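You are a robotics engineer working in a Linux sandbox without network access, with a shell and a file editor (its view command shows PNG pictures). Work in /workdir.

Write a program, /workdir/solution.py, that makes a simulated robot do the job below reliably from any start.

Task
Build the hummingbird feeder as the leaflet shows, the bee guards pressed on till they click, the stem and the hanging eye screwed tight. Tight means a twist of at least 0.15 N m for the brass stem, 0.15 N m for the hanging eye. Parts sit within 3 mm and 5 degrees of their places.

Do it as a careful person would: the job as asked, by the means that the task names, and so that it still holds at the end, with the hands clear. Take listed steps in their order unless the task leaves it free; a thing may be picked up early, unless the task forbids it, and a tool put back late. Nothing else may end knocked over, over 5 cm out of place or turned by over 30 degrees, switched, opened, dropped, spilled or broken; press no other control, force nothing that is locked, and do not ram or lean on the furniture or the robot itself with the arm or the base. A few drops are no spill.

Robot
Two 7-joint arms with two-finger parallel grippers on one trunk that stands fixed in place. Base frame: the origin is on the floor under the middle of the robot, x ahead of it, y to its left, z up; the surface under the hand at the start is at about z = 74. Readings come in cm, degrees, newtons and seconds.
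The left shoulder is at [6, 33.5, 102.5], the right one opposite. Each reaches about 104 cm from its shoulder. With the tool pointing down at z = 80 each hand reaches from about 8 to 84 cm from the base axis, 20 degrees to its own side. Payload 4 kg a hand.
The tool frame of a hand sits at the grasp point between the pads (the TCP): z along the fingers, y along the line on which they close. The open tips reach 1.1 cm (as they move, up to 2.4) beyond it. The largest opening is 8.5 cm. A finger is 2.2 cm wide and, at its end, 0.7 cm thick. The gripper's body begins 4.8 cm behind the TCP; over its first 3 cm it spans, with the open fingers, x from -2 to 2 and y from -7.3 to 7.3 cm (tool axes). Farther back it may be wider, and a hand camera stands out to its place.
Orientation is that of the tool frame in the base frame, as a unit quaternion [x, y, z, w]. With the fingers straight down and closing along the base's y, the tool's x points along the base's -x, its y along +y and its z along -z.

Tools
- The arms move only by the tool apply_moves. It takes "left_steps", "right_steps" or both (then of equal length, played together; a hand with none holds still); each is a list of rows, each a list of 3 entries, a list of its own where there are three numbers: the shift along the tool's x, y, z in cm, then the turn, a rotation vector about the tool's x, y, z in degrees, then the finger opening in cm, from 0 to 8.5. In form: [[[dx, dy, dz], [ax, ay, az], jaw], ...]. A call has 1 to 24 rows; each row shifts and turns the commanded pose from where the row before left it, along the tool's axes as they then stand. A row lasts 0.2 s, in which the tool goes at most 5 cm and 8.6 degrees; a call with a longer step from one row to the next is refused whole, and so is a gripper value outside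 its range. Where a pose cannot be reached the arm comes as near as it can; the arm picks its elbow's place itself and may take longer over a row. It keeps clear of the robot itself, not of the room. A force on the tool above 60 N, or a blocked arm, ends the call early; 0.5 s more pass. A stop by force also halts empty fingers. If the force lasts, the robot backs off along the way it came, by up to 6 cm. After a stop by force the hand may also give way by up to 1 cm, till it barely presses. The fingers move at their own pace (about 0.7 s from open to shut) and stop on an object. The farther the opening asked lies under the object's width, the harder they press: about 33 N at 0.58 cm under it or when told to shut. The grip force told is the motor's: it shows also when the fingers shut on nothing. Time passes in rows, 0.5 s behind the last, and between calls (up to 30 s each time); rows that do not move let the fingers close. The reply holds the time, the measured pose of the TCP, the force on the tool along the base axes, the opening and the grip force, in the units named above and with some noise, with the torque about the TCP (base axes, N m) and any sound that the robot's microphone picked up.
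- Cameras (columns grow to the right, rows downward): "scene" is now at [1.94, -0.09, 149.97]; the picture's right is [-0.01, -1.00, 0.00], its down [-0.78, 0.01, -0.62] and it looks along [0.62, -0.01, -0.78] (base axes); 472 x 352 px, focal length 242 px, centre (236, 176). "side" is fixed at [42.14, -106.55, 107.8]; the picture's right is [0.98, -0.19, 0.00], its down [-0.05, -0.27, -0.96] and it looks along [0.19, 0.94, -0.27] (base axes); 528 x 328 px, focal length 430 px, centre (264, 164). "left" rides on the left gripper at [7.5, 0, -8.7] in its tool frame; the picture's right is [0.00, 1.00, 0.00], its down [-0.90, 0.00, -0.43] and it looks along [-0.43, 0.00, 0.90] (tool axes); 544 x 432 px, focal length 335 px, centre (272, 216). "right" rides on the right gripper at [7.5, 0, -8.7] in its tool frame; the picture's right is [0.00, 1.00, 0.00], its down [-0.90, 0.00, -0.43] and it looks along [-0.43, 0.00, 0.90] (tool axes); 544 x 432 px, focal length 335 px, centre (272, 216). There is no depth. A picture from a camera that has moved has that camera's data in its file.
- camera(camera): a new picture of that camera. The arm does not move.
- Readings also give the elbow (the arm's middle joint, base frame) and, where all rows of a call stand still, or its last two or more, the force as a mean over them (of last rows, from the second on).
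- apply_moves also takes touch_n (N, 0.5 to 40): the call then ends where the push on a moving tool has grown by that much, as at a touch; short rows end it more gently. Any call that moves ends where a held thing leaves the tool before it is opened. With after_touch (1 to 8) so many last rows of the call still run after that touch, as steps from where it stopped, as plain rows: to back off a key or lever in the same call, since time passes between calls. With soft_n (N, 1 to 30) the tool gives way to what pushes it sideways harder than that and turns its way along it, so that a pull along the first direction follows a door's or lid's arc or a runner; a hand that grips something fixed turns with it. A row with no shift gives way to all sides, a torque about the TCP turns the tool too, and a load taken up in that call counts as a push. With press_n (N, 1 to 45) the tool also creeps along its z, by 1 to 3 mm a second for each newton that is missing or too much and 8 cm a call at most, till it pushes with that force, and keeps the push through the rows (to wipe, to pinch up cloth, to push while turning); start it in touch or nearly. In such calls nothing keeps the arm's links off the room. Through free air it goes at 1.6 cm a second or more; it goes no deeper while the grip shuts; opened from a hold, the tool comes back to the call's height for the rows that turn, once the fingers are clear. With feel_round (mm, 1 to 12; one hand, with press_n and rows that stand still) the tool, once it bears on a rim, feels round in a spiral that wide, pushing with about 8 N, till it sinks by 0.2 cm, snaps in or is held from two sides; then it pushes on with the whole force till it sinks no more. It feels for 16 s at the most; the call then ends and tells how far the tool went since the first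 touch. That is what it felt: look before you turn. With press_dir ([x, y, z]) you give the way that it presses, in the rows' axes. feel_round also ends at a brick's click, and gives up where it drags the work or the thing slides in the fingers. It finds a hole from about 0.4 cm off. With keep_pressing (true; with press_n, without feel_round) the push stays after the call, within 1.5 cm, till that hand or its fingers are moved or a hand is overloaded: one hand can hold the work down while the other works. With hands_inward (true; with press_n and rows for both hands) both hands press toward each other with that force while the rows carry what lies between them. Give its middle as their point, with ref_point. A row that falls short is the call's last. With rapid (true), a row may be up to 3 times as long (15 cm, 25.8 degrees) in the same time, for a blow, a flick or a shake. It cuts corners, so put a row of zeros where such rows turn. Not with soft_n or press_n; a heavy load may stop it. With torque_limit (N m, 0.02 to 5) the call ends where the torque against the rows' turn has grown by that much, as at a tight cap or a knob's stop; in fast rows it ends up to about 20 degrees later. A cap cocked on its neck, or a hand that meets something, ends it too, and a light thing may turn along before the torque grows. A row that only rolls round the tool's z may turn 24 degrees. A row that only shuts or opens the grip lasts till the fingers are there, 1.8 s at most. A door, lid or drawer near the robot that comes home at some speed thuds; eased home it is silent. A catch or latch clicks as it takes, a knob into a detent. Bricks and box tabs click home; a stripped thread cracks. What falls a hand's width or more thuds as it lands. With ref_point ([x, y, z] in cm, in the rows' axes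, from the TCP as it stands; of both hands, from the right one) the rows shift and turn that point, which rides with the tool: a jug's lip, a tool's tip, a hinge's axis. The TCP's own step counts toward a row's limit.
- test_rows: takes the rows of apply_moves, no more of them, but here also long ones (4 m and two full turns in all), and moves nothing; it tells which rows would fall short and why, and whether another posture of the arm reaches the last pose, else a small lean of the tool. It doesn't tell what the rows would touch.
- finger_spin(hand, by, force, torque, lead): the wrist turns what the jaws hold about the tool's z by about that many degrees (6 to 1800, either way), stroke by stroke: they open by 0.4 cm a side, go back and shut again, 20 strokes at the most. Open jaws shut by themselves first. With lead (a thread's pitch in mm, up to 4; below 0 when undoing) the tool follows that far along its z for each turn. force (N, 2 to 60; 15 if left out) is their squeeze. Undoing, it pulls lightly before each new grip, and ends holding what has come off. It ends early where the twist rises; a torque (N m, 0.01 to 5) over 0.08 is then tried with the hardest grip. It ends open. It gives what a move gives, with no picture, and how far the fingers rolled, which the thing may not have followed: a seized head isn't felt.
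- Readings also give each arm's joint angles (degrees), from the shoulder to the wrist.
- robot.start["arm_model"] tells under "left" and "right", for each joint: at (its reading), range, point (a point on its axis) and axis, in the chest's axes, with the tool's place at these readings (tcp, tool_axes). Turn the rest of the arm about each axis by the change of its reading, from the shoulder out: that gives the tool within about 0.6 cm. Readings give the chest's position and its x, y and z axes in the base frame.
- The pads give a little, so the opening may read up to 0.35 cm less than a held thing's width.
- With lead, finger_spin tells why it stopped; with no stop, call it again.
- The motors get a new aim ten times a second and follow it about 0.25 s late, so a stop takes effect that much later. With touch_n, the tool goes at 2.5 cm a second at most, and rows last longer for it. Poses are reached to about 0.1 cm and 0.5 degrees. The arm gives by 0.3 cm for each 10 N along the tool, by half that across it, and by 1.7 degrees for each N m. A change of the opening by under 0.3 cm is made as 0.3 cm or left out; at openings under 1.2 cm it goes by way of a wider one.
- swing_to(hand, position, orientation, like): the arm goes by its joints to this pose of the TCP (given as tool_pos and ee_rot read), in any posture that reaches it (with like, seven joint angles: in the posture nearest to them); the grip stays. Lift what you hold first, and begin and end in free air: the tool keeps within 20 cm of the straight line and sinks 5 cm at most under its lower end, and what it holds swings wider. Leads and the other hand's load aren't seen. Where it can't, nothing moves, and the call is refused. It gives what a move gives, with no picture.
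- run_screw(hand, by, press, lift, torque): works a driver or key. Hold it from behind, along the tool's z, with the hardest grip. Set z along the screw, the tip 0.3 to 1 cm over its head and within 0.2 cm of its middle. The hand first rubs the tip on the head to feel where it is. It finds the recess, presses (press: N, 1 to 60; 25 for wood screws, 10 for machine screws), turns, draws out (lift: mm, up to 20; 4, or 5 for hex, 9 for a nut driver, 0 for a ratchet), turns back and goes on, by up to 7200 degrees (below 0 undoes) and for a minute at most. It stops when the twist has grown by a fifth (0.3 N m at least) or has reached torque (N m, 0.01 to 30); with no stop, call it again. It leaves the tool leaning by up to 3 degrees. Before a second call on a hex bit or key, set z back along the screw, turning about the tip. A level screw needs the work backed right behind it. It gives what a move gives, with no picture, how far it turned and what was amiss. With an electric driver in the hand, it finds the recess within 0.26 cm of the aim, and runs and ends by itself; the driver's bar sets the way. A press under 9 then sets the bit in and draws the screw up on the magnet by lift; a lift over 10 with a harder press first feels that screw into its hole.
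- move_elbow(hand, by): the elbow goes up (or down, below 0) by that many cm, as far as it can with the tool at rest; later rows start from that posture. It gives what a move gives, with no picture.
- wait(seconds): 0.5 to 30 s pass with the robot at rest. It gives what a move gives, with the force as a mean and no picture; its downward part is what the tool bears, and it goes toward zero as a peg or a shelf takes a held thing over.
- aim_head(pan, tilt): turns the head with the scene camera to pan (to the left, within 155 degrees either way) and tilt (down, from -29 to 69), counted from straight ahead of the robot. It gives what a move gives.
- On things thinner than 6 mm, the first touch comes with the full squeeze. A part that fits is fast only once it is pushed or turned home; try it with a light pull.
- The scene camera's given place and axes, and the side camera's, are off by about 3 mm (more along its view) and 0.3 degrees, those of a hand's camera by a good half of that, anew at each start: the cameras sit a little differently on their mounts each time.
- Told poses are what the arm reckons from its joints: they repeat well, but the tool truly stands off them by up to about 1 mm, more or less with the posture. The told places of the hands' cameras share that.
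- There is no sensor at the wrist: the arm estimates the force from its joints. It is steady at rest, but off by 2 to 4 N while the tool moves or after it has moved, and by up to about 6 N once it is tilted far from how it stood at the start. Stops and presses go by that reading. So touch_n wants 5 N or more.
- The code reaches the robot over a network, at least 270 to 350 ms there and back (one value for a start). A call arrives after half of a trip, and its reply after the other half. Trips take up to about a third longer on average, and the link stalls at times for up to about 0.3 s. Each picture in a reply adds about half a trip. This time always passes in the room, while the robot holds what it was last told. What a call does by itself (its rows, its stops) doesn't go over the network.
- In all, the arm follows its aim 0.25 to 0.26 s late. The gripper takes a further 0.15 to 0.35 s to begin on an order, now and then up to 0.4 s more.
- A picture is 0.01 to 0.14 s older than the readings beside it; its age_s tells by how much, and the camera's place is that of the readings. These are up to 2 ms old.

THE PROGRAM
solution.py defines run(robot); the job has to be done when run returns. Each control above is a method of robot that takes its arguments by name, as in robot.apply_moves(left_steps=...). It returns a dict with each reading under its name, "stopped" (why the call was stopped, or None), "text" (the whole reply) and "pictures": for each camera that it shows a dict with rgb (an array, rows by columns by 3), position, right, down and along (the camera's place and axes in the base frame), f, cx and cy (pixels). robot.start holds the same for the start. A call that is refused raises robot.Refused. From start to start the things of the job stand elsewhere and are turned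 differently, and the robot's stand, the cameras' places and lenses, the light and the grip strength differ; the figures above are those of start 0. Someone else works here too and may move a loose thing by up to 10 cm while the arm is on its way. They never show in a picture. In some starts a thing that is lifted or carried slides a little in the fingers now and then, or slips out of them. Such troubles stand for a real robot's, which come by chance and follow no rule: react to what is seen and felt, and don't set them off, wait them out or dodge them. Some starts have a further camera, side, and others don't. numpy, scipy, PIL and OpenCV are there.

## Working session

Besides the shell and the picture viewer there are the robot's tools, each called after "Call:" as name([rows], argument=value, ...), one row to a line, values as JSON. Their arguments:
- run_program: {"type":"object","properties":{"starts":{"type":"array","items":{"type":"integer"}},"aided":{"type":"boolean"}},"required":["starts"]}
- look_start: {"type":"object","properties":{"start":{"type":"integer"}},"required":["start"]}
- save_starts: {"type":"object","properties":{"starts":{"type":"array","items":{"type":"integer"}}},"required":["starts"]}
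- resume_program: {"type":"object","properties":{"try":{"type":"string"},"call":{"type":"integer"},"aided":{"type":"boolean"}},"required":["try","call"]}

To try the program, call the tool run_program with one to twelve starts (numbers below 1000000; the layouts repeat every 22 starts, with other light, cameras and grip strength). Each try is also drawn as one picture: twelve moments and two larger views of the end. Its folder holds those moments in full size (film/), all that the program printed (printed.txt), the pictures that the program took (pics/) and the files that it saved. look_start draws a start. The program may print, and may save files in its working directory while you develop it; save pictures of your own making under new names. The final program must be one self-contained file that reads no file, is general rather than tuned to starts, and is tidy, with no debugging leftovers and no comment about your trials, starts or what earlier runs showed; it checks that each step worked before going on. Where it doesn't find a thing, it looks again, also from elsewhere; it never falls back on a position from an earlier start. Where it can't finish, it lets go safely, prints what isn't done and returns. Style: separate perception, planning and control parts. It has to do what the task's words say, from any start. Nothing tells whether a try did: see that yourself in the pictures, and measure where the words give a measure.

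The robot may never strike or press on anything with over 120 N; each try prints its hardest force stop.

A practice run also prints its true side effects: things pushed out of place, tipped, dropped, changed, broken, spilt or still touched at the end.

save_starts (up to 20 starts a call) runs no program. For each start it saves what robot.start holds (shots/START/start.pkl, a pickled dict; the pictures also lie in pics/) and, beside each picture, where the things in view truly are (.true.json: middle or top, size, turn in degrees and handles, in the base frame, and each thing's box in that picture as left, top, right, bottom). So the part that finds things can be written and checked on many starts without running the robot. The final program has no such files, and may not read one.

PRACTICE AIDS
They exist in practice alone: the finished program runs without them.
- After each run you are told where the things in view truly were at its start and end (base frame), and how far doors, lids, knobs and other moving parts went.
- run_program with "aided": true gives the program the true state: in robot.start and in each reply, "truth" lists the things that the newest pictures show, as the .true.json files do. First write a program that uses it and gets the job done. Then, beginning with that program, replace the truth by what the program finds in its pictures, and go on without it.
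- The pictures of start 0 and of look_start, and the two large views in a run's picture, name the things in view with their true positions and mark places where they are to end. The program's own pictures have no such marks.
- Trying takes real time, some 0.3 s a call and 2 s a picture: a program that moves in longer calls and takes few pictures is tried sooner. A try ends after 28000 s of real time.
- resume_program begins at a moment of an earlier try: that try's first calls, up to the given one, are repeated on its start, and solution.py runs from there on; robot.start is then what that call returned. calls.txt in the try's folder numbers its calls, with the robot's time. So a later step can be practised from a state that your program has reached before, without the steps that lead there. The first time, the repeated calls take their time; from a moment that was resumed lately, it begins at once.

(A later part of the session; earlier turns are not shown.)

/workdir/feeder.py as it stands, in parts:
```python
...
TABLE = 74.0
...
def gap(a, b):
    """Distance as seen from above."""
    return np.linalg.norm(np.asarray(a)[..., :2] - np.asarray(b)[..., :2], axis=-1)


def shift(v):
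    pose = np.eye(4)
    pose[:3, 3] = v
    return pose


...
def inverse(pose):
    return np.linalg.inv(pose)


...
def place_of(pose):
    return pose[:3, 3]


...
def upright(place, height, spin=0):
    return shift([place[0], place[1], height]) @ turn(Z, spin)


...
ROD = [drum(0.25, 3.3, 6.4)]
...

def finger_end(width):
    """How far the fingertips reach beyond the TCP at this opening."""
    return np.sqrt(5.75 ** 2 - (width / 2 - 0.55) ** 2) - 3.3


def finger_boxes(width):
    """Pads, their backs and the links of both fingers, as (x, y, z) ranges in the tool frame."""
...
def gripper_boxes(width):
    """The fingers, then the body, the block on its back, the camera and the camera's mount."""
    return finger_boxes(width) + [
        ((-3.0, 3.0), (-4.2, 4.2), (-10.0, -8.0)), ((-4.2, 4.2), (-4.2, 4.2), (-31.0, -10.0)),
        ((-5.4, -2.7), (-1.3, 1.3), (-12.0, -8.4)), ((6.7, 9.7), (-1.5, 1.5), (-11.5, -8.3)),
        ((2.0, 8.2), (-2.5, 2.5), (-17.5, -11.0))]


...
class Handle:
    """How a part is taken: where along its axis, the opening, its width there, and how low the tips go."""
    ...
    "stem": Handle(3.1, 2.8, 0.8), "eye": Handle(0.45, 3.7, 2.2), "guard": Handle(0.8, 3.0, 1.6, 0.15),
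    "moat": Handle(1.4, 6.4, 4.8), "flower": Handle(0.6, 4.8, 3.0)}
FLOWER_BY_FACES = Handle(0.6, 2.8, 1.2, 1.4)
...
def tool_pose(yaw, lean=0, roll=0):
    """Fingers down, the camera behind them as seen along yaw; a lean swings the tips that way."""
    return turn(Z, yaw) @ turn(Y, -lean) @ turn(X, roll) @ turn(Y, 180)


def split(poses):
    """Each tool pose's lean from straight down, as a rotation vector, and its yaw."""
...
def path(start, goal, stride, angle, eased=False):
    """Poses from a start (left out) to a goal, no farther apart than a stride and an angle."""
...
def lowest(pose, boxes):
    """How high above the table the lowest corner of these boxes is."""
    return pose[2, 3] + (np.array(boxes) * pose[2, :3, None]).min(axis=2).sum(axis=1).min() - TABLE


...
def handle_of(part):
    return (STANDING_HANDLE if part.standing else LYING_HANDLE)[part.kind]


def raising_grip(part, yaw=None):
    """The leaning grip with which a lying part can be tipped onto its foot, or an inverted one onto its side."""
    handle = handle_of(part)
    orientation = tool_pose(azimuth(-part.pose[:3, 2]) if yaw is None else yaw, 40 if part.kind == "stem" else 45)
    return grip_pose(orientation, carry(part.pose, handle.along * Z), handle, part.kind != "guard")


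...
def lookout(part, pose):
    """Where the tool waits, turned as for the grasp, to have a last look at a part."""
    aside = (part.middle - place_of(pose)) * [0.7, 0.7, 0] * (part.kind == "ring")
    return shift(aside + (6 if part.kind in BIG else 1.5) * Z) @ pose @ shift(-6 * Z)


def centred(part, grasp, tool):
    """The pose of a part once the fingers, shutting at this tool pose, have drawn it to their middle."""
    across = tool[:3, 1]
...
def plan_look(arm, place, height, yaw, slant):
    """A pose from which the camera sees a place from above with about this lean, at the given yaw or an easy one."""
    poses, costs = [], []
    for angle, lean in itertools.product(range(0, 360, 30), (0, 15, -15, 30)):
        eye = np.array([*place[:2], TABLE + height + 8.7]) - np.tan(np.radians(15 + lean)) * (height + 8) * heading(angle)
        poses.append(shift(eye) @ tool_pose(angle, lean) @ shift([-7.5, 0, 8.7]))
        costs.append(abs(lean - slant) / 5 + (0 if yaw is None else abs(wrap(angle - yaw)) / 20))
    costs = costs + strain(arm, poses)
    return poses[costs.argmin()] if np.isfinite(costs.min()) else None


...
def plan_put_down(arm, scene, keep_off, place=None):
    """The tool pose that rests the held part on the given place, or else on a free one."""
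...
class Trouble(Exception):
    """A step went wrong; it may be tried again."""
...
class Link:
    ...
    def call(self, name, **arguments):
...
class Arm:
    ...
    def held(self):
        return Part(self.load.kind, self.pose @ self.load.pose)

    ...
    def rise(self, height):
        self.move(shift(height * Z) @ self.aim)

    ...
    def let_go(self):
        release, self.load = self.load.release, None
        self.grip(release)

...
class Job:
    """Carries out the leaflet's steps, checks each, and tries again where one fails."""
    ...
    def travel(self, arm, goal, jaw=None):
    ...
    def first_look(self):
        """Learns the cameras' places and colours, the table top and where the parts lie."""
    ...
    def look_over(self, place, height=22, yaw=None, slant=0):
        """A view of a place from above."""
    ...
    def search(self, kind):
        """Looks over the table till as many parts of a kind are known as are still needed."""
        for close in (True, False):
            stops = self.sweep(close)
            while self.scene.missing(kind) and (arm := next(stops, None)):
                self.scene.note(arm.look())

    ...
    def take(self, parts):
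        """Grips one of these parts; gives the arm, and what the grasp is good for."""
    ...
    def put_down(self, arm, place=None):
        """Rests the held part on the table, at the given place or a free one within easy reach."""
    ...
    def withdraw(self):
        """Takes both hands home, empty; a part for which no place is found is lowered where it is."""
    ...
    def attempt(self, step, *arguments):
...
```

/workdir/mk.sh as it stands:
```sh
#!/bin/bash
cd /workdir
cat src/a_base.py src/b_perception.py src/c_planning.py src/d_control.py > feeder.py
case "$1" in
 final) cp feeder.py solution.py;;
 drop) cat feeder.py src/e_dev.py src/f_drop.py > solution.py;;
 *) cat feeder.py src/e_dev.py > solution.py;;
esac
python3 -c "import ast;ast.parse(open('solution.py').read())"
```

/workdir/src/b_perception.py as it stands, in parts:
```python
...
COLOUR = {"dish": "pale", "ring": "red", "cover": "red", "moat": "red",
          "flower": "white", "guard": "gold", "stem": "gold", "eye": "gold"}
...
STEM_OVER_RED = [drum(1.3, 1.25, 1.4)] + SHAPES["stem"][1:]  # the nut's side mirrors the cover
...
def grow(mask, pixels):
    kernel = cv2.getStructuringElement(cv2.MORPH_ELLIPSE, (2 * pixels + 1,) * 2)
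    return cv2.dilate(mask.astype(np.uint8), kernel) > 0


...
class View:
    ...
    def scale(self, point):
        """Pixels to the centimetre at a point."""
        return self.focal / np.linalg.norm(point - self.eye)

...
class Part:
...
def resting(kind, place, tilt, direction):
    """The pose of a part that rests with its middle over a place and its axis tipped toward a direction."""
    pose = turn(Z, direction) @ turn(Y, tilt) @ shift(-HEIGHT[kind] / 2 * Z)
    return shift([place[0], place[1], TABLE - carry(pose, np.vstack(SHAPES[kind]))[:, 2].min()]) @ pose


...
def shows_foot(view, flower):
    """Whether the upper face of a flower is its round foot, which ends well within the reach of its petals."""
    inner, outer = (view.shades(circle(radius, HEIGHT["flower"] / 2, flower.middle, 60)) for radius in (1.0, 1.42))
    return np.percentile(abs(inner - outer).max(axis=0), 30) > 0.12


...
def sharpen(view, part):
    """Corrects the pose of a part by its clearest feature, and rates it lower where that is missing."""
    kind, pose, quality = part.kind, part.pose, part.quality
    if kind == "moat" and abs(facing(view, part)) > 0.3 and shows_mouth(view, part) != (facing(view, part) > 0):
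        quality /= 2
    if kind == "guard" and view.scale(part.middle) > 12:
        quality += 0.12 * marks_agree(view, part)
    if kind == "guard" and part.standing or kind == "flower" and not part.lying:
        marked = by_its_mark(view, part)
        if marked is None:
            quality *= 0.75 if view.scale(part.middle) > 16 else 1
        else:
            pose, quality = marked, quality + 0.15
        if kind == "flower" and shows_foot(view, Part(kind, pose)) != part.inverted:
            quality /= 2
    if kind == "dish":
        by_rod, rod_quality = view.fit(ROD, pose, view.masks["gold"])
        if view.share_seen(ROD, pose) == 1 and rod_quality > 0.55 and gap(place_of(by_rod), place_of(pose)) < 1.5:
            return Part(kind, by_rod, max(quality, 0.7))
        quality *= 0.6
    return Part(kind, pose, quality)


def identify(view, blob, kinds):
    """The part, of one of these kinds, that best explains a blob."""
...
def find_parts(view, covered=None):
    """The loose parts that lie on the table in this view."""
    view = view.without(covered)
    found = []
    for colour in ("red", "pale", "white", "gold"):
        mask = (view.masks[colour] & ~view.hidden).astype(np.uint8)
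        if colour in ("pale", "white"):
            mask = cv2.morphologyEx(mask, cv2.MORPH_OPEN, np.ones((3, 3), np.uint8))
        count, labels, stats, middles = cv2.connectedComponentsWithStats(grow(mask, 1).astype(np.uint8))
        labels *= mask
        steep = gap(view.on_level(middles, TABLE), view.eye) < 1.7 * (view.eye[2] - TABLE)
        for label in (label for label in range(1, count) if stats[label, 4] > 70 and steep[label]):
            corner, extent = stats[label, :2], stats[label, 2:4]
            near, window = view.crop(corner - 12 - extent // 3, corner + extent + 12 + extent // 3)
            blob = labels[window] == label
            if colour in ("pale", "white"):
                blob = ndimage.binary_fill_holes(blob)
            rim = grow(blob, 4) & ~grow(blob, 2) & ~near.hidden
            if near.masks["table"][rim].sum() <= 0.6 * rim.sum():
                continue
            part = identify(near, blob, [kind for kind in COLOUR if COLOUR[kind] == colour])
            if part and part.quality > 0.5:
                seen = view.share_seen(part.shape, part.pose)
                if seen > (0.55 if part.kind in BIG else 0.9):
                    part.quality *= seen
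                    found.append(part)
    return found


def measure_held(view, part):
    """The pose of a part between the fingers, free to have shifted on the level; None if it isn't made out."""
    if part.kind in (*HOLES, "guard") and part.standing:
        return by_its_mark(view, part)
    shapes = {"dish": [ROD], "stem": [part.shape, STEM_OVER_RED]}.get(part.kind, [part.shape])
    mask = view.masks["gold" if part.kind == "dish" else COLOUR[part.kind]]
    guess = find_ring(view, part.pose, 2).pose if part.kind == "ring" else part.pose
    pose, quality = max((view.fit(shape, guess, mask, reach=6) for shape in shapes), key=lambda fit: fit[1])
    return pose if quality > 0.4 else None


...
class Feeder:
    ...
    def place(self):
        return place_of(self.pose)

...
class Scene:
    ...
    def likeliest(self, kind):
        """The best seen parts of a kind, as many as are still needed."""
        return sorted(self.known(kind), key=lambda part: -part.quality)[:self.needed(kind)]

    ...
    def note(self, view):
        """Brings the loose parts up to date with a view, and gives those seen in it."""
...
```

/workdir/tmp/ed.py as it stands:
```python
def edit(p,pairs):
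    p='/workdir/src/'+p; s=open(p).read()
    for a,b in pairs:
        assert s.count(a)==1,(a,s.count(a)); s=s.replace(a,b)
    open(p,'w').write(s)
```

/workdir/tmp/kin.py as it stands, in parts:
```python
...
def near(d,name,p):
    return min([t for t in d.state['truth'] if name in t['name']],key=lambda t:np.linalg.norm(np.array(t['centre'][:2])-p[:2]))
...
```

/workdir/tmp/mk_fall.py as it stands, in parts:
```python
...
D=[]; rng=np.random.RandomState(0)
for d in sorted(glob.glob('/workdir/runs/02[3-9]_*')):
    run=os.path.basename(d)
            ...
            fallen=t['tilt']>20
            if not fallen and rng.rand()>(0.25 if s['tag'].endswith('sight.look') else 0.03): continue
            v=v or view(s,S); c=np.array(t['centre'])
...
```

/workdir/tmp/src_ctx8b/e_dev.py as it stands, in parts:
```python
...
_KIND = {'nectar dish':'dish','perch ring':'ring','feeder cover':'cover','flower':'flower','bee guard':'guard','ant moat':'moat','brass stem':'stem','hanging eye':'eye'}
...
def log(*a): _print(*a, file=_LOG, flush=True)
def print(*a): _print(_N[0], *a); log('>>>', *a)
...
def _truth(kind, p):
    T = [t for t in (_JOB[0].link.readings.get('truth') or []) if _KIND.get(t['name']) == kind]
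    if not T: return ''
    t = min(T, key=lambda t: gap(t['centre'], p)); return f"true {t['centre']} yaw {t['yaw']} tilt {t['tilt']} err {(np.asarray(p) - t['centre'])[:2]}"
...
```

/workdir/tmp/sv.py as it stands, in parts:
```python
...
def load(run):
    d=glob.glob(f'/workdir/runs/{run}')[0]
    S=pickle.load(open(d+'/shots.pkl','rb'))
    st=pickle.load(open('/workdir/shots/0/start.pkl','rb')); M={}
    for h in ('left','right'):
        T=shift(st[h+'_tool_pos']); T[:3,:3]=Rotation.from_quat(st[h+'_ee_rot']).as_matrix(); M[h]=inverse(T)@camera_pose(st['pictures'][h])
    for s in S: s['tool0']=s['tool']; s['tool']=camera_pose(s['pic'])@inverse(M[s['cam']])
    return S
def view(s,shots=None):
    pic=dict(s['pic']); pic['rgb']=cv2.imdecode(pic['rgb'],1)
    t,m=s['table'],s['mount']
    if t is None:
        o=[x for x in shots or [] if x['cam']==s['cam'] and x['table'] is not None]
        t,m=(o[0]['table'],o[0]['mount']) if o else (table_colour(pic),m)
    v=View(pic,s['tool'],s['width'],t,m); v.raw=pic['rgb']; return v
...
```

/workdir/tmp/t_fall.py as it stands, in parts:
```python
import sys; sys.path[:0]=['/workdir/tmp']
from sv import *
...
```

```bash
cd /workdir; cat > tmp/e2.py <<'E'
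import sys; sys.path[:0]=['/workdir/tmp']
from ed import edit
edit('b_perception.py',[
('''            if colour in ("pale", "white"):
                blob = ndimage.binary_fill_holes(blob)
            rim = grow(blob, 4) & ~grow(blob, 2) & ~near.hidden
            if near.masks["table"][rim].sum() <= 0.6 * rim.sum():
                continue
            part = identify(near, blob, [kind for kind in COLOUR if COLOUR[kind] == colour])
''','''            filled = ndimage.binary_fill_holes(blob)
            rim = grow(filled, 5) & ~grow(filled, 3) & ~near.hidden
            if near.masks["table"][rim].sum() <= 0.6 * rim.sum():
                continue
            kinds = [kind for kind in COLOUR if COLOUR[kind] == colour]
            part = identify(near, filled if colour in ("pale", "white") else blob, kinds)
'''),
('''        if kind == "flower" and shows_foot(view, Part(kind, pose)) != part.inverted:
            quality /= 2
''','''        if kind == "flower" and shows_foot(view, Part(kind, pose)) != part.inverted:
            quality /= 2
        elif kind == "flower" and part.standing and marked is not None and view.scale(part.middle) > 12:
            quality += 0.15
'''),
('''    shapes = {"dish": [ROD], "stem": [part.shape, STEM_OVER_RED]}.get(part.kind, [part.shape])
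''','''    if part.kind == "flower":
        return None
    shapes = {"dish": [ROD], "stem": [part.shape, STEM_OVER_RED]}.get(part.kind, [part.shape])
'''),
])
edit('c_planning.py',[
('''"flower": Handle(0.6, 4.8, 3.0)}''','''"flower": Handle(0.5, 4.8, 3.0, 0.05)}'''),
('''handle, part.kind != "guard")''','''handle,
                     centred=part.kind != "guard" and not part.inverted)'''),
('''    """Where the tool waits, turned as for the grasp, to have a last look at a part."""
''','''    """Where the tool waits, turned as for the grasp, to have a last look at a part.

    A flower on its edge is seen from straight above, since its faces take on the table's colour.
    """
    if part.kind == "flower" and part.lying:
        return shift(part.middle + 19 * Z) @ tool_pose(split(pose[None])[1][0], -10) @ shift(-CAMERA)
'''),
('''tool_pose(angle, lean) @ shift([-7.5, 0, 8.7]))''','''tool_pose(angle, lean) @ shift(-CAMERA))'''),
('''eye = np.array([*place[:2], TABLE + height + 8.7]) -''','''eye = np.array([*place[:2], TABLE + height - CAMERA[2]]) -'''),
])
edit('a_base.py',[('''def finger_end(width):''','''CAMERA = np.array([7.5, 0, -8.7])


def finger_end(width):''')])
E
python3 tmp/e2.py; sed -i 's/^CAMERA = np.array/@@&/' src/a_base.py; python3 - <<'E'
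p='/workdir/src/a_base.py'; s=open(p).read(); s=s.replace('\n\n\n@@CAMERA','\n\nCAMERA'); open(p,'w').write(s)
E
cat > src/g_tumble.py <<'E'
# practice only: tumble parts on the bare table and stand them up again
def _build(self):
    self.first_look(); rng = np.random.RandomState(int(self.link.robot.start['pictures']['left']['rgb'].sum()) % 2**31)
    for kind in _TUMBLE:
        log('=====', kind)
        try:
            self.search(kind)
            arm = self.fetch_loose(kind)
            pose = plan_put_down(arm, self.scene, self.site); place = place_of(pose @ arm.load.pose)
            yaw = split(pose[None])[1][0]; lean = rng.choice([-1, 1]) * rng.uniform(25, 48); roll = rng.uniform(-20, 20)
            top = upright(place, TABLE + rng.uniform(6, 12)) @ tool_pose(yaw, lean, roll)
            self.travel(arm, top); arm.let_go(); self.link.call('wait', seconds=2); arm.rise(4)
            self.scene.note(self.look_over(place)); self.scene.note(self.look_over(place, 26, 90))
        except Trouble as t: print('SETUP', t); self.withdraw(); continue
        odd = [t for t in self.link.readings.get('truth') or [] if _KIND.get(t['name']) == kind and gap(t['centre'], place) < 12]
        print('tumbled', kind, [(t['centre'], t['tilt']) for t in odd])
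        def again():
            self.search(kind)
            parts = sorted(self.scene.likeliest(kind), key=lambda p: gap(p.middle, place) + 20 * p.standing)[:1]
            if not parts: raise Trouble('none seen')
            arm = self.fetch_loose(kind, parts); part = self.put_down(arm); self.look_over(part.middle)
            print('   stood', kind, _truth(kind, part.middle))
        try: self.attempt(again)
        except Trouble: print('FAILED', kind)
    self.withdraw()
def _fetch_loose(self, kind, parts=None):
    parts = parts or self.scene.likeliest(kind)
    for _ in range(6):
        arm, purpose = self.take(parts)
        if purpose == 'fit': return arm
        print('   ', purpose, _truth(kind, arm.held.middle)[:60]); parts = [self.put_down(arm)]
    raise Trouble('no fit grip')
_TUMBLE = ['flower', 'moat', 'flower', 'flower', 'moat', 'flower', 'moat', 'flower']
Job.build, Job.fetch_loose = _build, _fetch_loose
E
sed -i 's#^ drop) .*#&\n tumble) cat feeder.py src/e_dev.py src/g_tumble.py > solution.py;;#' mk.sh; ./mk.sh tumble; python3 tmp/t_fall.py | tail -1; python3 - <<'E'
import sys; sys.path[:0]=['/workdir']
from feeder import *
for kind in('flower','moat','guard'):
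  for tilt in(180,79,90):
    p=Part(kind,resting(kind,(50,0),tilt,0)); g=raising_grip(p,0 if tilt==180 else None)
    print(kind,tilt,None if g is None else (place_of(inverse(g)@shift(p.middle)).round(2),finger_end(handle_of(p).width).round(2),lowest(g,finger_boxes(handle_of(p).width)[:2]).round(2),lowest(g,gripper_boxes(handle_of(p).opening)[4:]).round(2)))
E
```

```text
[(('flower', 0, 'none'), 5), (('flower', 0, 0), 135), (('flower', 180, 180), 44), (('flower', 90, 'none'), 3), (('flower', 90, 0), 4), (('flower', 90, 90), 3), (('moat', 0, 'none'), 2), (('moat', 0, 0), 24), (('moat', 90, 'none'), 3), (('moat', 90, 90), 17)]
flower 180 (array([0.67, 0.  , 2.02]), np.float64(2.37), np.float64(0.05), np.float64(1.51))
flower 79 (array([0.06, 0.  , 1.34]), np.float64(2.37), np.float64(0.05), np.float64(1.51))
flower 90 (array([0.07, 0.  , 1.12]), np.float64(2.37), np.float64(0.05), np.float64(1.51))
moat 180 (array([0.6 , 0.  , 0.95]), np.float64(2.14), np.float64(0.2), np.float64(1.5))
moat 79 (array([0.  , 0.  , 0.54]), np.float64(2.14), np.float64(0.6), np.float64(1.9))
moat 90 (array([-0.  ,  0.  ,  0.54]), np.float64(2.14), np.float64(0.53), np.float64(1.83))
guard 180 (array([0.59, 0.  , 2.06]), np.float64(2.44), np.float64(0.15), np.float64(1.67))
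guard 79 (array([ 0.59, -0.  ,  1.83]), np.float64(2.44), np.float64(0.15), np.float64(1.67))
guard 90 (array([ 0.59, -0.  ,  2.02]), np.float64(2.44), np.float64(0.15), np.float64(1.67))
```

Call:
run_program(starts=[51,52,53,54,55,56], aided=true)

```text
start 51: the program ran to its end; ended at 719 s after 340 calls; force stops 0; side effects: none; picture: runs/030_start51/film.png
truly, at the start (base frame, cm): nectar dish middle [59.6, 10.9, 77.2], turned -89.0 degrees; perch ring middle [62.2, 35.7, 74.8], turned -74.0 degrees; feeder cover middle [70.5, -10.8, 75.4], turned -98.0 degrees; flower middle [82.1, -33.3, 74.6], turned -34.0 degrees; flower middle [72.6, 6.9, 74.6], turned 70.0 degrees; flower middle [42.6, 4.0, 74.6], turned 39.0 degrees; flower middle [37.3, -30.1, 74.6], turned 3.0 degrees; flower middle [46.9, -23.8, 74.6], turned 19.0 degrees; ant moat middle [82.7, 54.0, 75.4], turned -56.0 degrees; bee guard middle [54.9, -5.0, 74.8], turned 32.0 degrees; bee guard middle [63.1, -30.8, 74.8], turned 92.0 degrees; bee guard middle [61.9, -40.4, 74.8], turned -5.0 degrees; bee guard middle [70.6, -32.0, 74.8], turned 17.0 degrees; bee guard middle [77.5, -26.7, 74.8], turned -73.0 degrees; brass stem middle [87.0, 26.8, 75.0], turned -75.0 degrees; hanging eye middle [60.3, 53.9, 74.8], turned -94.0 degrees
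truly, at the end (base frame, cm): nectar dish middle [59.6, 10.9, 77.2], turned -89.0 degrees; perch ring middle [62.3, 35.7, 74.8], turned -74.0 degrees; feeder cover middle [70.5, -10.8, 75.4], turned -98.0 degrees; flower middle [49.0, 23.0, 74.6], turned -90.0 degrees; flower middle [72.6, 6.9, 74.6], turned 70.0 degrees; flower middle [42.6, 4.0, 74.6], turned 39.0 degrees; flower middle [37.3, -30.1, 74.6], turned 3.0 degrees; flower middle [46.9, -23.8, 74.6], turned 19.0 degrees; ant moat middle [53.1, 65.0, 75.4], turned -85.0 degrees; bee guard middle [54.9, -5.0, 74.8], turned 32.0 degrees; bee guard middle [63.1, -30.8, 74.8], turned 92.0 degrees; bee guard middle [61.9, -40.4, 74.8], turned -5.0 degrees; bee guard middle [70.6, -32.0, 74.8], turned 17.0 degrees; bee guard middle [77.5, -26.7, 74.8], turned -73.0 degrees; brass stem middle [87.0, 26.8, 75.0], turned -75.0 degrees; hanging eye middle [60.3, 53.9, 74.8], turned -94.0 degrees
44 tumbled flower [([62.8, -16.7, 74.6], 180), ([46.9, -23.8, 74.6], 0)]
54     raise true [62.8, -16.7, 74.6] yaw -123.0 tilt 180 err [0.   0.02]
65     raise true [48.9, 23.3, 75.5] yaw -40.0 tilt 90 err [-0.09 -0.14]
81    stood flower true [49.1, 22.9, 74.6] yaw 52.0 tilt 0 err [-0.07  0.03]
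87 SETUP no free way for the left arm
106 tumbled flower []
118    stood flower true [49.1, 23.0, 74.6] yaw 146.0 tilt 0 err [-0.05 -0.02]
132 tumbled flower []
138     bring true [49.7, 35.8, 74.6] yaw 179.0 tilt 180 err [-0.02  0.02]
150     raise true [49.1, 23.0, 74.6] yaw 160.0 tilt 180 err [-0.03 -0.03]
167    stood flower true [48.3, 22.3, 75.4] yaw 149.0 tilt 90 err [0.71 0.74]
181 tumbled moat [([57.1, 63.7, 75.4], 0)]
193    stood moat true [57.0, 65.0, 75.4] yaw -33.0 tilt 0 err [0.05 0.03]
201     raise true [48.4, 22.2, 75.4] yaw 149.0 tilt 90 err [0.04 0.1 ]
211     raise true [48.8, 23.2, 74.6] yaw -151.0 tilt 180 err [-0.04 -0.02
231 tumbled flower [([57.3, 24.2, 74.6], 0)]
243    stood flower true [49.0, 23.0, 74.6] yaw -75.0 tilt 0 err [0.01 0.04]
257 tumbled moat [([52.2, 70.4, 75.4], 180)]
265     raise true [52.3, 70.4, 75.4] yaw 100.0 tilt 179 err [-0.05  0.05]
281     raise true [52.2, 66.6, 76.4] yaw -155.0 tilt 90 err [-0.01  0.13]
297    stood moat true [53.1, 65.0, 75.4] yaw -85.0 tilt 0 err [-0.03  0.06]
311 tumbled flower [([52.3, 29.3, 74.7], 3)]
321 Trouble: no way to take the flower.
337    stood flower true [49.0, 23.0, 74.6] yaw -90.0 tilt 0 err [ 0.01 -0.01]
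340 calls, 719 s robot, 503 s real

start 52: the program ran to its end; ended at 737 s after 351 calls; force stops 0; side effects: none; picture: runs/030_start52/film.png
truly, at the start (base frame, cm): nectar dish middle [49.5, -0.9, 77.2], turned 102.0 degrees; perch ring middle [74.3, 5.5, 74.8], turned -163.0 degrees; feeder cover middle [74.0, -33.0, 75.4], turned -90.0 degrees; flower middle [54.5, -23.8, 74.6], turned -47.0 degrees; flower middle [86.5, -38.0, 74.6], turned -61.0 degrees; flower middle [89.2, -54.8, 74.6], turned 72.0 degrees; flower middle [71.9, -47.8, 74.6], turned -9.0 degrees; flower middle [48.1, -35.3, 74.6], turned -136.0 degrees; ant moat middle [46.0, 24.9, 75.4], turned 134.0 degrees; bee guard middle [66.6, -18.0, 74.8], turned 100.0 degrees; bee guard middle [75.4, -18.4, 74.8], turned -6.0 degrees; bee guard middle [56.3, -42.8, 74.8], turned -135.0 degrees; bee guard middle [56.7, -18.1, 74.8], turned 12.0 degrees; bee guard middle [59.6, -25.0, 74.8], turned -33.0 degrees; brass stem middle [95.6, 32.3, 75.0], turned -11.0 degrees; hanging eye middle [65.3, 36.2, 74.8], turned -108.0 degrees
truly, at the end (base frame, cm): nectar dish middle [49.5, -0.9, 77.2], turned 102.0 degrees; perch ring middle [74.3, 5.5, 74.8], turned -163.0 degrees; feeder cover middle [74.0, -33.0, 75.4], turned -90.0 degrees; flower middle [51.4, -37.3, 74.6], turned -46.0 degrees; flower middle [86.5, -38.0, 74.6], turned -61.0 degrees; flower middle [89.2, -54.8, 74.6], turned 72.0 degrees; flower middle [63.1, -49.0, 74.6], turned 0.0 degrees; flower middle [49.1, -24.9, 74.6], turned 155.0 degrees; ant moat middle [49.1, 22.9, 75.4], turned -153.0 degrees; bee guard middle [66.6, -18.0, 74.8], turned 100.0 degrees; bee guard middle [75.4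, -18.4, 74.8], turned -6.0 degrees; bee guard middle [56.3, -42.8, 74.8], turned -135.0 degrees; bee guard middle [56.7, -18.1, 74.8], turned 12.0 degrees; bee guard middle [59.6, -25.0, 74.8], turned -33.0 degrees; brass stem middle [95.6, 32.3, 75.0], turned -11.0 degrees; hanging eye middle [65.3, 36.2, 74.8], turned -108.0 degrees
46 tumbled flower []
58    stood flower true [63.1, -49.0, 74.6] yaw 0.0 tilt 0 err [-0.14 -0.11]
74 tumbled moat [([55.4, 28.3, 76.5], 90)]
80     bring true [55.3, 28.3, 76.5] yaw 137.0 tilt 90 err [-0.01  0.07]
93     raise true [55.8, 26.7, 76.4] yaw 157.0 tilt 90 err [-0.06 -0.14]
109    stood moat true [57.0, 27.0, 75.4] yaw -154.0 tilt 0 err [ 0.01 -0.  ]
126 tumbled flower [([48.0, -35.3, 74.6], 0)]
138    stood flower true [49.1, -25.1, 74.6] yaw -117.0 tilt 0 err [-0.06 -0.09]
153 tumbled flower [([55.9, -32.4, 74.6], 0)]
166    stood flower true [49.0, -24.9, 74.6] yaw 36.0 tilt 0 err [-0.05 -0.23]
182 tumbled moat [([53.9, 25.3, 75.4], 0)]
194    stood moat true [53.0, 22.9, 75.4] yaw -169.0 tilt 0 err [-0.01  0.07]
209 tumbled flower [([50.5, -27.7, 74.6], 0)]
222    stood flower true [49.1, -24.9, 74.6] yaw 18.0 tilt 0 err [-0.09 -0.23]
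238 tumbled moat [([47.8, 19.7, 75.4], 0)]
250    stood moat true [49.1, 22.9, 75.4] yaw -153.0 tilt 0 err [-0.07  0.04]
266 tumbled flower []
276     raise true [33.5, -27.3, 74.6] yaw -168.0 tilt 180 err [-0.14  0.0
287     raise true [49.5, -25.0, 75.5] yaw 37.0 tilt 90 err [-0.43  0.11]
289 Trouble: the flower slipped out of the fingers.
303     raise true [39.1, -18.8, 74.6] yaw -163.0 tilt 180 err [-0.09 -0.0
304 Trouble: the flower slipped out of the fingers.
318     raise true [39.1, -18.7, 74.6] yaw -150.0 tilt 179 err [-0.06 -0.0
330     raise true [48.6, -25.1, 75.5] yaw -143.0 tilt 90 err [-0.05 -0.14
346    stood flower true [49.1, -24.9, 74.6] yaw 155.0 tilt 0 err [-0.1  -0.14]
351 calls, 736 s robot, 530 s real

start 53: the program ran to its end; ended at 1969 s after 1004 calls; force stops 0; side effects: none; picture: runs/030_start53/film.png
truly, at the start (base frame, cm): nectar dish middle [73.2, 8.1, 77.2], turned 102.0 degrees; perch ring middle [57.7, 33.7, 74.8], turned -28.0 degrees; feeder cover middle [76.1, -13.4, 75.4], turned -84.0 degrees; flower middle [48.3, -9.8, 74.6], turned 28.0 degrees; flower middle [57.9, 4.6, 74.6], turned -11.0 degrees; flower middle [64.5, -27.5, 74.6], turned -78.0 degrees; flower middle [51.8, -23.9, 74.6], turned -152.0 degrees; flower middle [53.9, -42.9, 74.6], turned 63.0 degrees; ant moat middle [84.2, 46.4, 75.4], turned -71.0 degrees; bee guard middle [54.1, -14.0, 74.8], turned 12.0 degrees; bee guard middle [67.8, -35.5, 74.8], turned 97.0 degrees; bee guard middle [79.0, -42.8, 74.8], turned -122.0 degrees; bee guard middle [70.0, -25.4, 74.8], turned 4.0 degrees; bee guard middle [46.3, -29.8, 74.8], turned -138.0 degrees; brass stem middle [51.0, 10.2, 75.0], turned 82.0 degrees; hanging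 eye middle [88.5, 34.0, 74.8], turned -41.0 degrees
truly, at the end (base frame, cm): nectar dish middle [73.2, 8.1, 77.2], turned 102.0 degrees; perch ring middle [57.7, 33.7, 74.8], turned -28.0 degrees; feeder cover middle [76.1, -13.4, 75.4], turned -84.0 degrees; flower middle [48.3, -9.8, 74.6], turned 28.0 degrees; flower middle [61.0, 16.9, 74.6], turned 161.0 degrees; flower middle [64.5, -27.5, 74.6], turned -78.0 degrees; flower middle [51.8, -23.9, 74.6], turned -152.0 degrees; flower middle [55.0, -35.1, 74.6], turned -78.0 degrees; ant moat middle [60.9, 44.8, 76.2], turned 18.0 degrees; bee guard middle [54.1, -14.0, 74.8], turned 12.0 degrees; bee guard middle [67.8, -35.5, 74.8], turned 97.0 degrees; bee guard middle [79.0, -42.8, 74.8], turned -122.0 degrees; bee guard middle [70.0, -25.4, 74.8], turned 4.0 degrees; bee guard middle [46.3, -29.8, 74.8], turned -138.0 degrees; brass stem middle [51.0, 10.2, 75.0], turned 82.0 degrees; hanging eye middle [88.5, 34.0, 74.8], turned -41.0 degrees
43 tumbled flower [([57.1, -35.8, 74.6], 0)]
55    stood flower true [56.9, -35.1, 74.6] yaw 164.0 tilt 0 err [ 0.   -0.04]
63 SETUP no free way for the left arm
82 tumbled flower [([62.8, 10.7, 74.6], 0)]
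94    stood flower true [61.0, 16.9, 74.6] yaw 161.0 tilt 0 err [0.03 0.05]
100 SETUP no free way for the left arm
119 tumbled moat [([60.9, 44.8, 76.2], 153)]
195 Trouble: none seen.
273 Trouble: none seen.
351 Trouble: none seen.
429 Trouble: none seen.
507 Trouble: none seen.
585 Trouble: none seen.
663 Trouble: none seen.
741 Trouble: none seen.
819 Trouble: none seen.
897 Trouble: none seen.
897 FAILED moat
914 tumbled flower [([64.5, -27.5, 74.6], 0), ([52.5, -31.3, 74.6], 0)]
926    stood flower true [55.0, -35.1, 74.6] yaw -78.0 tilt 0 err [-0.04 -0.06]
Traceback (most recent call last):
  File "solution.py", line 2301, in run
    try: job.build()
         ~~~~~~~~~^^
  File "solution.py", line 2314, in _build
    arm = self.fetch_loose(kind)
  File "solution.py", line 2335, in _fetch_loose
    arm, purpose = self.take(parts)
                   ~~~~~~~~~^^^^^^^
  File "solution.py", line 1840, in take
    expected, grasp = self.plan_take(parts)
                      ~~~~~~~~~~~~~~^^^^^^^
  File "solution.py", line 1820, in plan_take
    self.rescue(parts[0])
                ~~~~~^^^
IndexError: list index out of range

1004 calls, 1969 s robot, 1499 s real

start 54: the program ran to its end; ended at 712 s after 351 calls; force stops 0; side effects: none; picture: runs/030_start54/film.png
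truly, at the start (base frame, cm): nectar dish middle [44.4, -8.4, 77.2], turned 5.0 degrees; perch ring middle [56.0, 40.8, 74.8], turned 5.0 degrees; feeder cover middle [69.0, -13.0, 75.4], turned -90.0 degrees; flower middle [86.5, -21.3, 74.6], turned 129.0 degrees; flower middle [45.7, -29.7, 74.6], turned 125.0 degrees; flower middle [43.8, 18.0, 74.6], turned -150.0 degrees; flower middle [62.4, -26.3, 74.6], turned 150.0 degrees; flower middle [37.8, -28.8, 74.6], turned 171.0 degrees; ant moat middle [56.2, 58.9, 75.4], turned 47.0 degrees; bee guard middle [56.3, -24.5, 74.8], turned 70.0 degrees; bee guard middle [91.6, -25.2, 74.8], turned -163.0 degrees; bee guard middle [50.3, -22.6, 74.8], turned 49.0 degrees; bee guard middle [62.7, 0.7, 74.8], turned -160.0 degrees; bee guard middle [78.4, 2.4, 74.8], turned 11.0 degrees; brass stem middle [59.7, 12.7, 75.0], turned -58.0 degrees; hanging eye middle [72.0, 19.1, 74.8], turned -7.0 degrees
truly, at the end (base frame, cm): nectar dish middle [44.4, -8.4, 77.2], turned 5.0 degrees; perch ring middle [56.0, 40.8, 74.8], turned 5.0 degrees; feeder cover middle [69.0, -13.0, 75.4], turned -90.0 degrees; flower middle [86.5, -21.3, 74.6], turned 129.0 degrees; flower middle [45.7, -29.7, 74.6], turned 125.0 degrees; flower middle [49.0, 23.0, 74.6], turned -141.0 degrees; flower middle [65.0, -33.2, 74.6], turned -104.0 degrees; flower middle [37.8, -28.8, 74.6], turned 171.0 degrees; ant moat middle [55.0, 64.9, 75.4], turned 45.0 degrees; bee guard middle [56.3, -24.5, 74.8], turned 70.0 degrees; bee guard middle [91.6, -25.2, 74.8], turned -163.0 degrees; bee guard middle [50.3, -22.6, 74.8], turned 49.0 degrees; bee guard middle [62.7, 0.7, 74.8], turned -160.0 degrees; bee guard middle [78.4, 2.4, 74.8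], turned 11.0 degrees; brass stem middle [59.7, 12.7, 75.0], turned -58.0 degrees; hanging eye middle [72.0, 19.1, 74.8], turned -7.0 degrees
43 tumbled flower []
55    stood flower true [65.0, -33.2, 74.6] yaw -104.0 tilt 0 err [-0.    0.05]
71 tumbled moat [([59.0, 55.2, 75.4], 0)]
83    stood moat true [59.0, 61.0, 75.4] yaw 44.0 tilt 0 err [-0.    0.01]
97 tumbled flower []
105     raise true [40.1, 11.8, 74.6] yaw -89.0 tilt 180 err [0.07 0.13]
116     raise true [49.2, 23.1, 75.5] yaw 175.0 tilt 90 err [-0.03 -0.2 ]
132    stood flower true [49.0, 23.0, 74.6] yaw -174.0 tilt 0 err [0.01 0.  ]
146 tumbled flower [([54.5, 23.5, 74.6], 180)]
154     raise true [54.5, 23.5, 74.6] yaw 161.0 tilt 180 err [-0.01  0.05]
170    stood flower true [52.5, 20.2, 75.4] yaw 164.0 tilt 90 err [0.5  0.77]
184 tumbled moat [([56.1, 66.1, 75.4], 0)]
196    stood moat true [55.1, 65.0, 75.4] yaw 45.0 tilt 0 err [-0.02  0.02]
202     raise true [52.3, 20.2, 75.5] yaw 165.0 tilt 90 err [ 0.01 -0.1 ]
220 tumbled flower [([45.4, 27.8, 74.6], 180)]
228     raise true [45.3, 27.8, 74.6] yaw 119.0 tilt 180 err [ 0.01 -0.07]
239 Trouble: the fingers missed the flower.
250     raise true [43.4, 17.7, 75.4] yaw -123.0 tilt 90 err [-0.13  0.12]
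260     raise true [28.9, 3.0, 74.6] yaw 2.0 tilt 180 err [-0.07  0.02]
276    stood flower true [29.0, 3.0, 75.4] yaw 76.0 tilt 90 err [-0.03 -0.03]
283 SETUP no free way for the left arm
295     bring true [29.0, 3.1, 75.5] yaw 75.0 tilt 90 err [-0.08  0.06]
314 tumbled flower [([52.8, 27.0, 74.6], 180)]
322     raise true [52.8, 27.0, 74.6] yaw 78.0 tilt 180 err [ 0.02 -0.06]
333     raise true [49.2, 22.9, 75.5] yaw 168.0 tilt 90 err [-0.01 -0.08]
349    stood flower true [49.0, 23.0, 74.6] yaw -141.0 tilt 0 err [ 0.   -0.01]
351 calls, 712 s robot, 517 s real

start 55: the program ran to its end; ended at 740 s after 348 calls; force stops 0; side effects: none; picture: runs/030_start55/film.png
truly, at the start (base frame, cm): nectar dish middle [52.4, -10.2, 77.2], turned -25.0 degrees; perch ring middle [48.5, 17.9, 74.8], turned -87.0 degrees; feeder cover middle [71.1, -36.9, 75.4], turned 65.0 degrees; flower middle [49.7, -47.0, 74.6], turned 86.0 degrees; flower middle [73.9, -15.3, 74.6], turned 22.0 degrees; flower middle [73.3, -61.3, 74.6], turned 26.0 degrees; flower middle [65.9, -54.7, 74.6], turned 102.0 degrees; flower middle [50.3, -28.2, 74.6], turned 83.0 degrees; ant moat middle [86.2, 27.1, 75.4], turned -60.0 degrees; bee guard middle [56.4, -50.8, 74.8], turned 90.0 degrees; bee guard middle [41.9, -45.5, 74.8], turned -67.0 degrees; bee guard middle [68.9, -22.6, 74.8], turned 18.0 degrees; bee guard middle [51.0, -35.6, 74.8], turned 149.0 degrees; bee guard middle [47.3, -42.2, 74.8], turned -142.0 degrees; brass stem middle [70.0, 32.2, 75.0], turned 57.0 degrees; hanging eye middle [80.7, 9.7, 74.8], turned 90.0 degrees
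truly, at the end (base frame, cm): nectar dish middle [52.4, -10.2, 77.2], turned -25.0 degrees; perch ring middle [48.5, 17.9, 74.8], turned -87.0 degrees; feeder cover middle [71.1, -36.9, 75.4], turned 65.0 degrees; flower middle [55.1, -27.1, 74.6], turned -54.0 degrees; flower middle [61.6, -10.7, 75.4], turned -69.0 degrees; flower middle [73.3, -61.3, 74.6], turned 26.0 degrees; flower middle [57.0, -54.5, 74.6], turned 96.0 degrees; flower middle [54.0, -18.9, 75.4], turned -171.0 degrees; ant moat middle [63.0, 42.8, 75.4], turned -2.0 degrees; bee guard middle [57.1, -51.4, 74.8], turned 81.0 degrees; bee guard middle [41.9, -45.5, 74.8], turned -67.0 degrees; bee guard middle [68.9, -22.6, 74.8], turned 18.0 degrees; bee guard middle [51.0, -35.6, 74.8], turned 149.0 degrees; bee guard middle [47.3, -42.2, 74.8], turned -142.0 degrees; brass stem middle [69.8, 32.4, 74.9], turned 127.0 degrees; hanging eye middle [80.7, 9.7, 74.8], turned 90.0 degrees
35 SETUP the fingers missed the flower
44 SETUP no free way for the left arm
64 tumbled flower [([50.3, -28.2, 74.6], 0)]
116    stood flower true [55.1, -27.1, 74.6] yaw 83.0 tilt 0 err [0.02 0.04]
161 tumbled flower [([55.8, -49.4, 74.6], 0), ([57.0, -54.5, 74.6], 0)]
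177    stood flower true [55.0, -27.0, 74.6] yaw 82.0 tilt 0 err [-0.03 -0.08]
193 tumbled moat [([72.4, 22.7, 76.5], 90)]
199     bring true [72.4, 22.7, 76.5] yaw -50.0 tilt 90 err [-0.01  0.07]
209     bring true [58.8, 35.1, 76.4] yaw -30.0 tilt 90 err [-0.04  0.03]
222     raise true [59.4, 36.9, 76.4] yaw -10.0 tilt 90 err [ 0.03 -0.09]
238    stood moat true [58.9, 36.9, 75.4] yaw -6.0 tilt 0 err [0.14 0.06]
255 tumbled flower [([54.0, -18.9, 75.4], 90)]
261 Trouble: the flower isn't where it was.
269 Trouble: the flower isn't where it was.
284    stood flower true [55.1, -27.1, 74.6] yaw -54.0 tilt 0 err [ 0.07 -0.02]
299 tumbled moat [([63.6, 43.1, 75.4], 0)]
311    stood moat true [63.0, 42.8, 75.4] yaw -2.0 tilt 0 err [0.03 0.2 ]
347 SETUP the flower isn't where it was
348 calls, 740 s robot, 533 s real

start 56: the program ran to its end; ended at 594 s after 286 calls; force stops 0; side effects: none; picture: runs/030_start56/film.png
truly, at the start (base frame, cm): nectar dish middle [70.1, -0.1, 77.2], turned 178.0 degrees; perch ring middle [56.7, 27.3, 74.8], turned -97.0 degrees; feeder cover middle [68.6, -24.7, 75.4], turned 177.0 degrees; flower middle [34.5, -17.6, 74.6], turned 94.0 degrees; flower middle [45.0, -50.1, 74.6], turned 6.0 degrees; flower middle [55.2, -35.7, 74.6], turned 148.0 degrees; flower middle [45.4, 0.1, 74.6], turned -125.0 degrees; flower middle [60.8, -42.0, 74.6], turned 18.0 degrees; ant moat middle [85.5, 44.5, 75.4], turned 10.0 degrees; bee guard middle [57.1, -10.9, 74.8], turned -20.0 degrees; bee guard middle [37.9, -24.3, 74.8], turned -34.0 degrees; bee guard middle [88.2, -29.2, 74.8], turned 95.0 degrees; bee guard middle [70.1, -37.4, 74.8], turned 121.0 degrees; bee guard middle [57.7, -48.5, 74.8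], turned 133.0 degrees; brass stem middle [44.2, 43.5, 75.0], turned -12.0 degrees; hanging eye middle [73.1, 35.8, 74.8], turned -136.0 degrees
truly, at the end (base frame, cm): nectar dish middle [70.1, -0.1, 77.2], turned 178.0 degrees; perch ring middle [56.7, 27.3, 74.8], turned -97.0 degrees; feeder cover middle [68.6, -24.7, 75.4], turned 177.0 degrees; flower middle [55.0, -18.9, 74.6], turned -94.0 degrees; flower middle [45.0, -50.1, 74.6], turned 6.0 degrees; flower middle [55.2, -35.7, 74.6], turned 148.0 degrees; flower middle [61.9, -21.3, 75.5], turned 138.0 degrees; flower middle [48.9, -22.9, 74.6], turned -30.0 degrees; ant moat middle [63.1, 49.0, 75.4], turned 20.0 degrees; bee guard middle [57.1, -10.9, 74.8], turned -20.0 degrees; bee guard middle [37.9, -24.3, 74.8], turned -34.0 degrees; bee guard middle [88.2, -29.2, 74.8], turned 95.0 degrees; bee guard middle [70.1, -37.4, 74.8], turned 121.0 degrees; bee guard middle [57.7, -48.5, 74.8], turned 133.0 degrees; brass stem middle [44.2, 43.5, 75.0], turned -12.0 degrees; hanging eye middle [73.1, 35.8, 74.8], turned -136.0 degrees
43 tumbled flower [([55.2, -35.7, 74.6], 0), ([45.3, -21.0, 74.6], 0)]
55    stood flower true [48.9, -22.9, 74.6] yaw -30.0 tilt 0 err [ 0.07 -0.  ]
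63 SETUP no free way for the left arm
82 tumbled flower [([61.6, 6.2, 74.6], 180)]
91     raise true [61.6, 6.2, 74.6] yaw 40.0 tilt 180 err [-0.08  0.14]
108    stood flower true [56.4, -16.2, 75.4] yaw 21.0 tilt 90 err [ 0.58 -0.81]
114     raise true [56.5, -16.1, 75.5] yaw 22.0 tilt 90 err [-0.05  0.05]
133 tumbled flower [([52.0, -7.3, 74.6], 180), ([48.9, -22.9, 74.6], 0)]
141     raise true [51.9, -7.3, 74.6] yaw 55.0 tilt 179 err [ 0.28 -0.28]
151     raise true [57.3, -16.9, 75.5] yaw 8.0 tilt 90 err [ 0.11 -0.28]
167    stood flower true [57.0, -16.9, 74.6] yaw -19.0 tilt 0 err [0.03 0.02]
183 tumbled moat [([63.1, 43.9, 75.4], 0)]
195    stood moat true [63.1, 46.9, 75.4] yaw 21.0 tilt 0 err [-0.03  0.05]
211 tumbled flower [([61.9, -21.3, 75.5], 180), ([48.9, -22.9, 74.6], 0)]
223    stood flower true [48.9, -22.9, 74.6] yaw -30.0 tilt 0 err [ 0.12 -0.01]
240 tumbled moat [([63.4, 50.6, 75.4], 0)]
252    stood moat true [63.1, 49.0, 75.4] yaw 20.0 tilt 0 err [-0.01 -0.02]
269 tumbled flower [([34.6, -17.5, 74.6], 0), ([48.9, -22.9, 74.6], 0)]
282    stood flower true [55.0, -18.9, 74.6] yaw -94.0 tilt 0 err [ 0.03 -0.04]
286 calls, 594 s robot, 422 s real
```

```bash
cd /workdir; ./mk.sh; sed -i "s#runs/02\[3-9\]_\*')#runs/02[3-9]_*')+glob.glob('/workdir/runs/03[0-9]_*')#; s#rng.rand()>(0.25 if#rng.rand()>(0.2 if#" tmp/mk_fall.py; python3 tmp/mk_fall.py | head -1; python3 tmp/t_fall.py flower | grep "^030\|^\[" | cut -c1-330
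```

```text
551 Counter({('moat', 135, False): 123, ('flower', 0, True): 88, ('flower', 0, False): 85, ('flower', 180, True): 79, ('flower', 180, False): 47, ('flower', 90, True): 28, ('moat', 0, True): 27, ('moat', 90, True): 26, ('flower', 90, False): 16, ('moat', 90, False): 15, ('moat', 0, False): 14, ('flower', 135, False): 13, ('flower', 135, True): 7, ('moat', 45, False): 3, ('moat', 180, False): 2, ('moat', 180, True): 2})
030_start51 19 _loose.take.sight.look flower 90 yaw -40.0 -> 90 q0.67 dir -128 err 0.18 scale 17 slant 1 from -27
030_start51 42 _loose.take.sight.look flower 90 yaw 150.0 -> 0 q0.61 dir 0 err 0.95 scale 17 slant 1 from -51
030_start51 44 d.again.look_over.look flower 90 yaw 149.0 -> 90 q0.65 dir 59 err 0.17 scale 11 slant 14 from -118
030_start51 52 _loose.take.sight.look flower 90 yaw 149.0 -> 90 q0.69 dir 55 err 0.11 scale 18 slant 21 from -153
030_start51 56 _loose.take.sight.look flower 90 yaw -160.0 -> 0 q0.59 dir 0 err 1.04 scale 17 slant 1 from 31
030_start52 73 _loose.take.sight.look flower 90 yaw 35.0 -> 90 q0.64 dir 128 err 0.33 scale 18 slant 2 from -156
030_start52 83 _loose.take.sight.look flower 90 yaw -145.0 -> 90 q0.65 dir -52 err 0.25 scale 17 slant 1 from 41
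030_start54 33 _loose.take.sight.look flower 90 yaw 175.0 -> 90 q0.72 dir -95 err 0.11 scale 18 slant 1 from 82
030_start54 45 _loose.take.sight.look flower 90 yaw 165.0 -> 0 q0.61 dir 0 err 0.98 scale 18 slant 1 from 81
030_start54 47 d.again.look_over.look flower 90 yaw 164.0 -> 90 q0.63 dir -106 err 0.12 scale 11 slant 13 from -119
030_start54 55 _loose.take.sight.look flower 90 yaw 164.0 -> 90 q0.66 dir -103 err 0.19 scale 18 slant 21 from -153
030_start54 64 _loose.take.sight.look flower 90 yaw 161.0 -> 0 q0.61 dir 0 err 0.98 scale 18 slant 1 from 15
030_start54 65 recover.look_over.look flower 90 yaw -123.0 -> 90 q0.73 dir 147 err 0.11 scale 11 slant 4 from -14
030_start54 66 _loose.take.sight.look flower 90 yaw -123.0 -> 90 q0.63 dir 147 err 0.18 scale 17 slant 1 from -97
030_start54 70 _loose.take.sight.look flower 90 yaw 75.0 -> 0 q0.61 dir 0 err 0.96 scale 17 slant 0 from -122
030_start54 72 d.again.look_over.look flower 90 yaw 76.0 -> 90 q0.66 dir -14 err 0.06 scale 11 slant 15 from 152
030_start54 75 _loose.take.sight.look flower 90 yaw 76.0 -> 90 q0.67 dir 154 err 0.29 scale 18 slant 22 from -178
030_start54 77 _loose.take.sight.look flower 90 yaw 114.0 -> 0 q0.64 dir 0 err 1.02 scale 18 slant 1 from -174
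030_start54 84 _loose.take.sight.look flower 90 yaw 165.0 -> 90 q0.67 dir -102 err 0.22 scale 18 slant 1 from 119
030_start55 18 _build.look_over.look flower 141 yaw -69.0 -> none None scale 8 slant 35 from -96
030_start55 23 uild.again.search.look flower 141 yaw -69.0 -> none None scale 11 slant 9 from 166
030_start55 33 uild.again.search.look flower 141 yaw -69.0 -> none None scale 9 slant 35 from 174
030_start55 34 uild.again.search.look flower 141 yaw -69.0 -> none None scale 8 slant 43 from 137
030_start55 35 uild.again.search.look flower 141 yaw -69.0 -> none None scale 9 slant 33 from 103
030_start55 62 d.again.look_over.look flower 141 yaw -69.0 -> none None scale 9 slant 41 from -114
030_start55 79 _build.look_over.look flower 141 yaw -69.0 -> none None scale 10 slant 30 from -133
030_start55 79 _build.look_over.look flower 90 yaw -171.0 -> none None scale 11 slant 11 from -134
030_start55 80 _build.look_over.look flower 141 yaw -69.0 -> none None scale 8 slant 38 from -100
030_start55 80 _build.look_over.look flower 90 yaw -171.0 -> none None scale 9 slant 27 from -80
030_start55 81 _loose.take.sight.look flower 90 yaw -171.0 -> none None scale 17 slant 11 from -145
030_start55 82 _loose.take.sight.look flower 141 yaw -69.0 -> none None scale 11 slant 29 from -136
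030_start55 82 _loose.take.sight.look flower 90 yaw -171.0 -> none None scale 13 slant 8 from -146
030_start55 83 _loose.take.sight.look flower 141 yaw -69.0 -> none None scale 9 slant 23 from -136
030_start55 83 _loose.take.sight.look flower 90 yaw -171.0 -> none None scale 9 slant 6 from -146
030_start55 84 recover.look_over.look flower 141 yaw -69.0 -> none None scale 10 slant 30 from -134
030_start55 84 recover.look_over.look flower 90 yaw -171.0 -> none None scale 11 slant 11 from -137
030_start55 85 _loose.take.sight.look flower 141 yaw -69.0 -> none None scale 15 slant 33 from 75
030_start55 86 _loose.take.sight.look flower 141 yaw -69.0 -> none None scale 12 slant 25 from 74
030_start55 87 _loose.take.sight.look flower 141 yaw -69.0 -> none None scale 9 slant 20 from 75
030_start55 88 recover.look_over.look flower 141 yaw -69.0 -> none None scale 10 slant 23 from 63
030_start55 88 recover.look_over.look flower 90 yaw -171.0 -> none None scale 9 slant 39 from 56
030_start55 91 d.again.look_over.look flower 141 yaw -69.0 -> none None scale 9 slant 35 from -88
030_start55 91 d.again.look_over.look flower 90 yaw -171.0 -> none None scale 10 slant 26 from -56
030_start56 28 _loose.take.sight.look flower 90 yaw 20.0 -> 0 q0.61 dir 0 err 1.08 scale 17 slant 1 from -119
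030_start56 30 d.again.look_over.look flower 90 yaw 21.0 -> 90 q0.75 dir -69 err 0.26 scale 11 slant 13 from 118
030_start56 31 _loose.take.sight.look flower 90 yaw 21.0 -> 90 q0.70 dir 115 err 0.22 scale 18 slant 20 from 118
030_start56 40 _loose.take.sight.look flower 90 yaw 10.0 -> 90 q0.64 dir -82 err 0.33 scale 17 slant 1 from 162
030_start56 54 _build.look_over.look flower 180 yaw 138.0 -> none None scale 10 slant 24 from 111
030_start56 56 _loose.take.sight.look flower 180 yaw 138.0 -> none None scale 14 slant 43 from -145
030_start56 58 d.again.look_over.look flower 180 yaw 138.0 -> none None scale 10 slant 29 from -144
030_start56 68 _build.look_over.look flower 180 yaw 138.0 -> none None scale 8 slant 43 from 171
030_start56 69 _build.look_over.look flower 180 yaw 138.0 -> none None scale 9 slant 31 from -166
030_start56 72 d.again.look_over.look flower 180 yaw 138.0 -> none None scale 11 slant 17 from -141
[(('flower', 0, 'none'), 5), (('flower', 0, 0), 153), (('flower', 180, 'none'), 22), (('flower', 180, 180), 73), (('flower', 90, 'none'), 11), (('flower', 90, 0), 11), (('flower', 90, 90), 19)]
```

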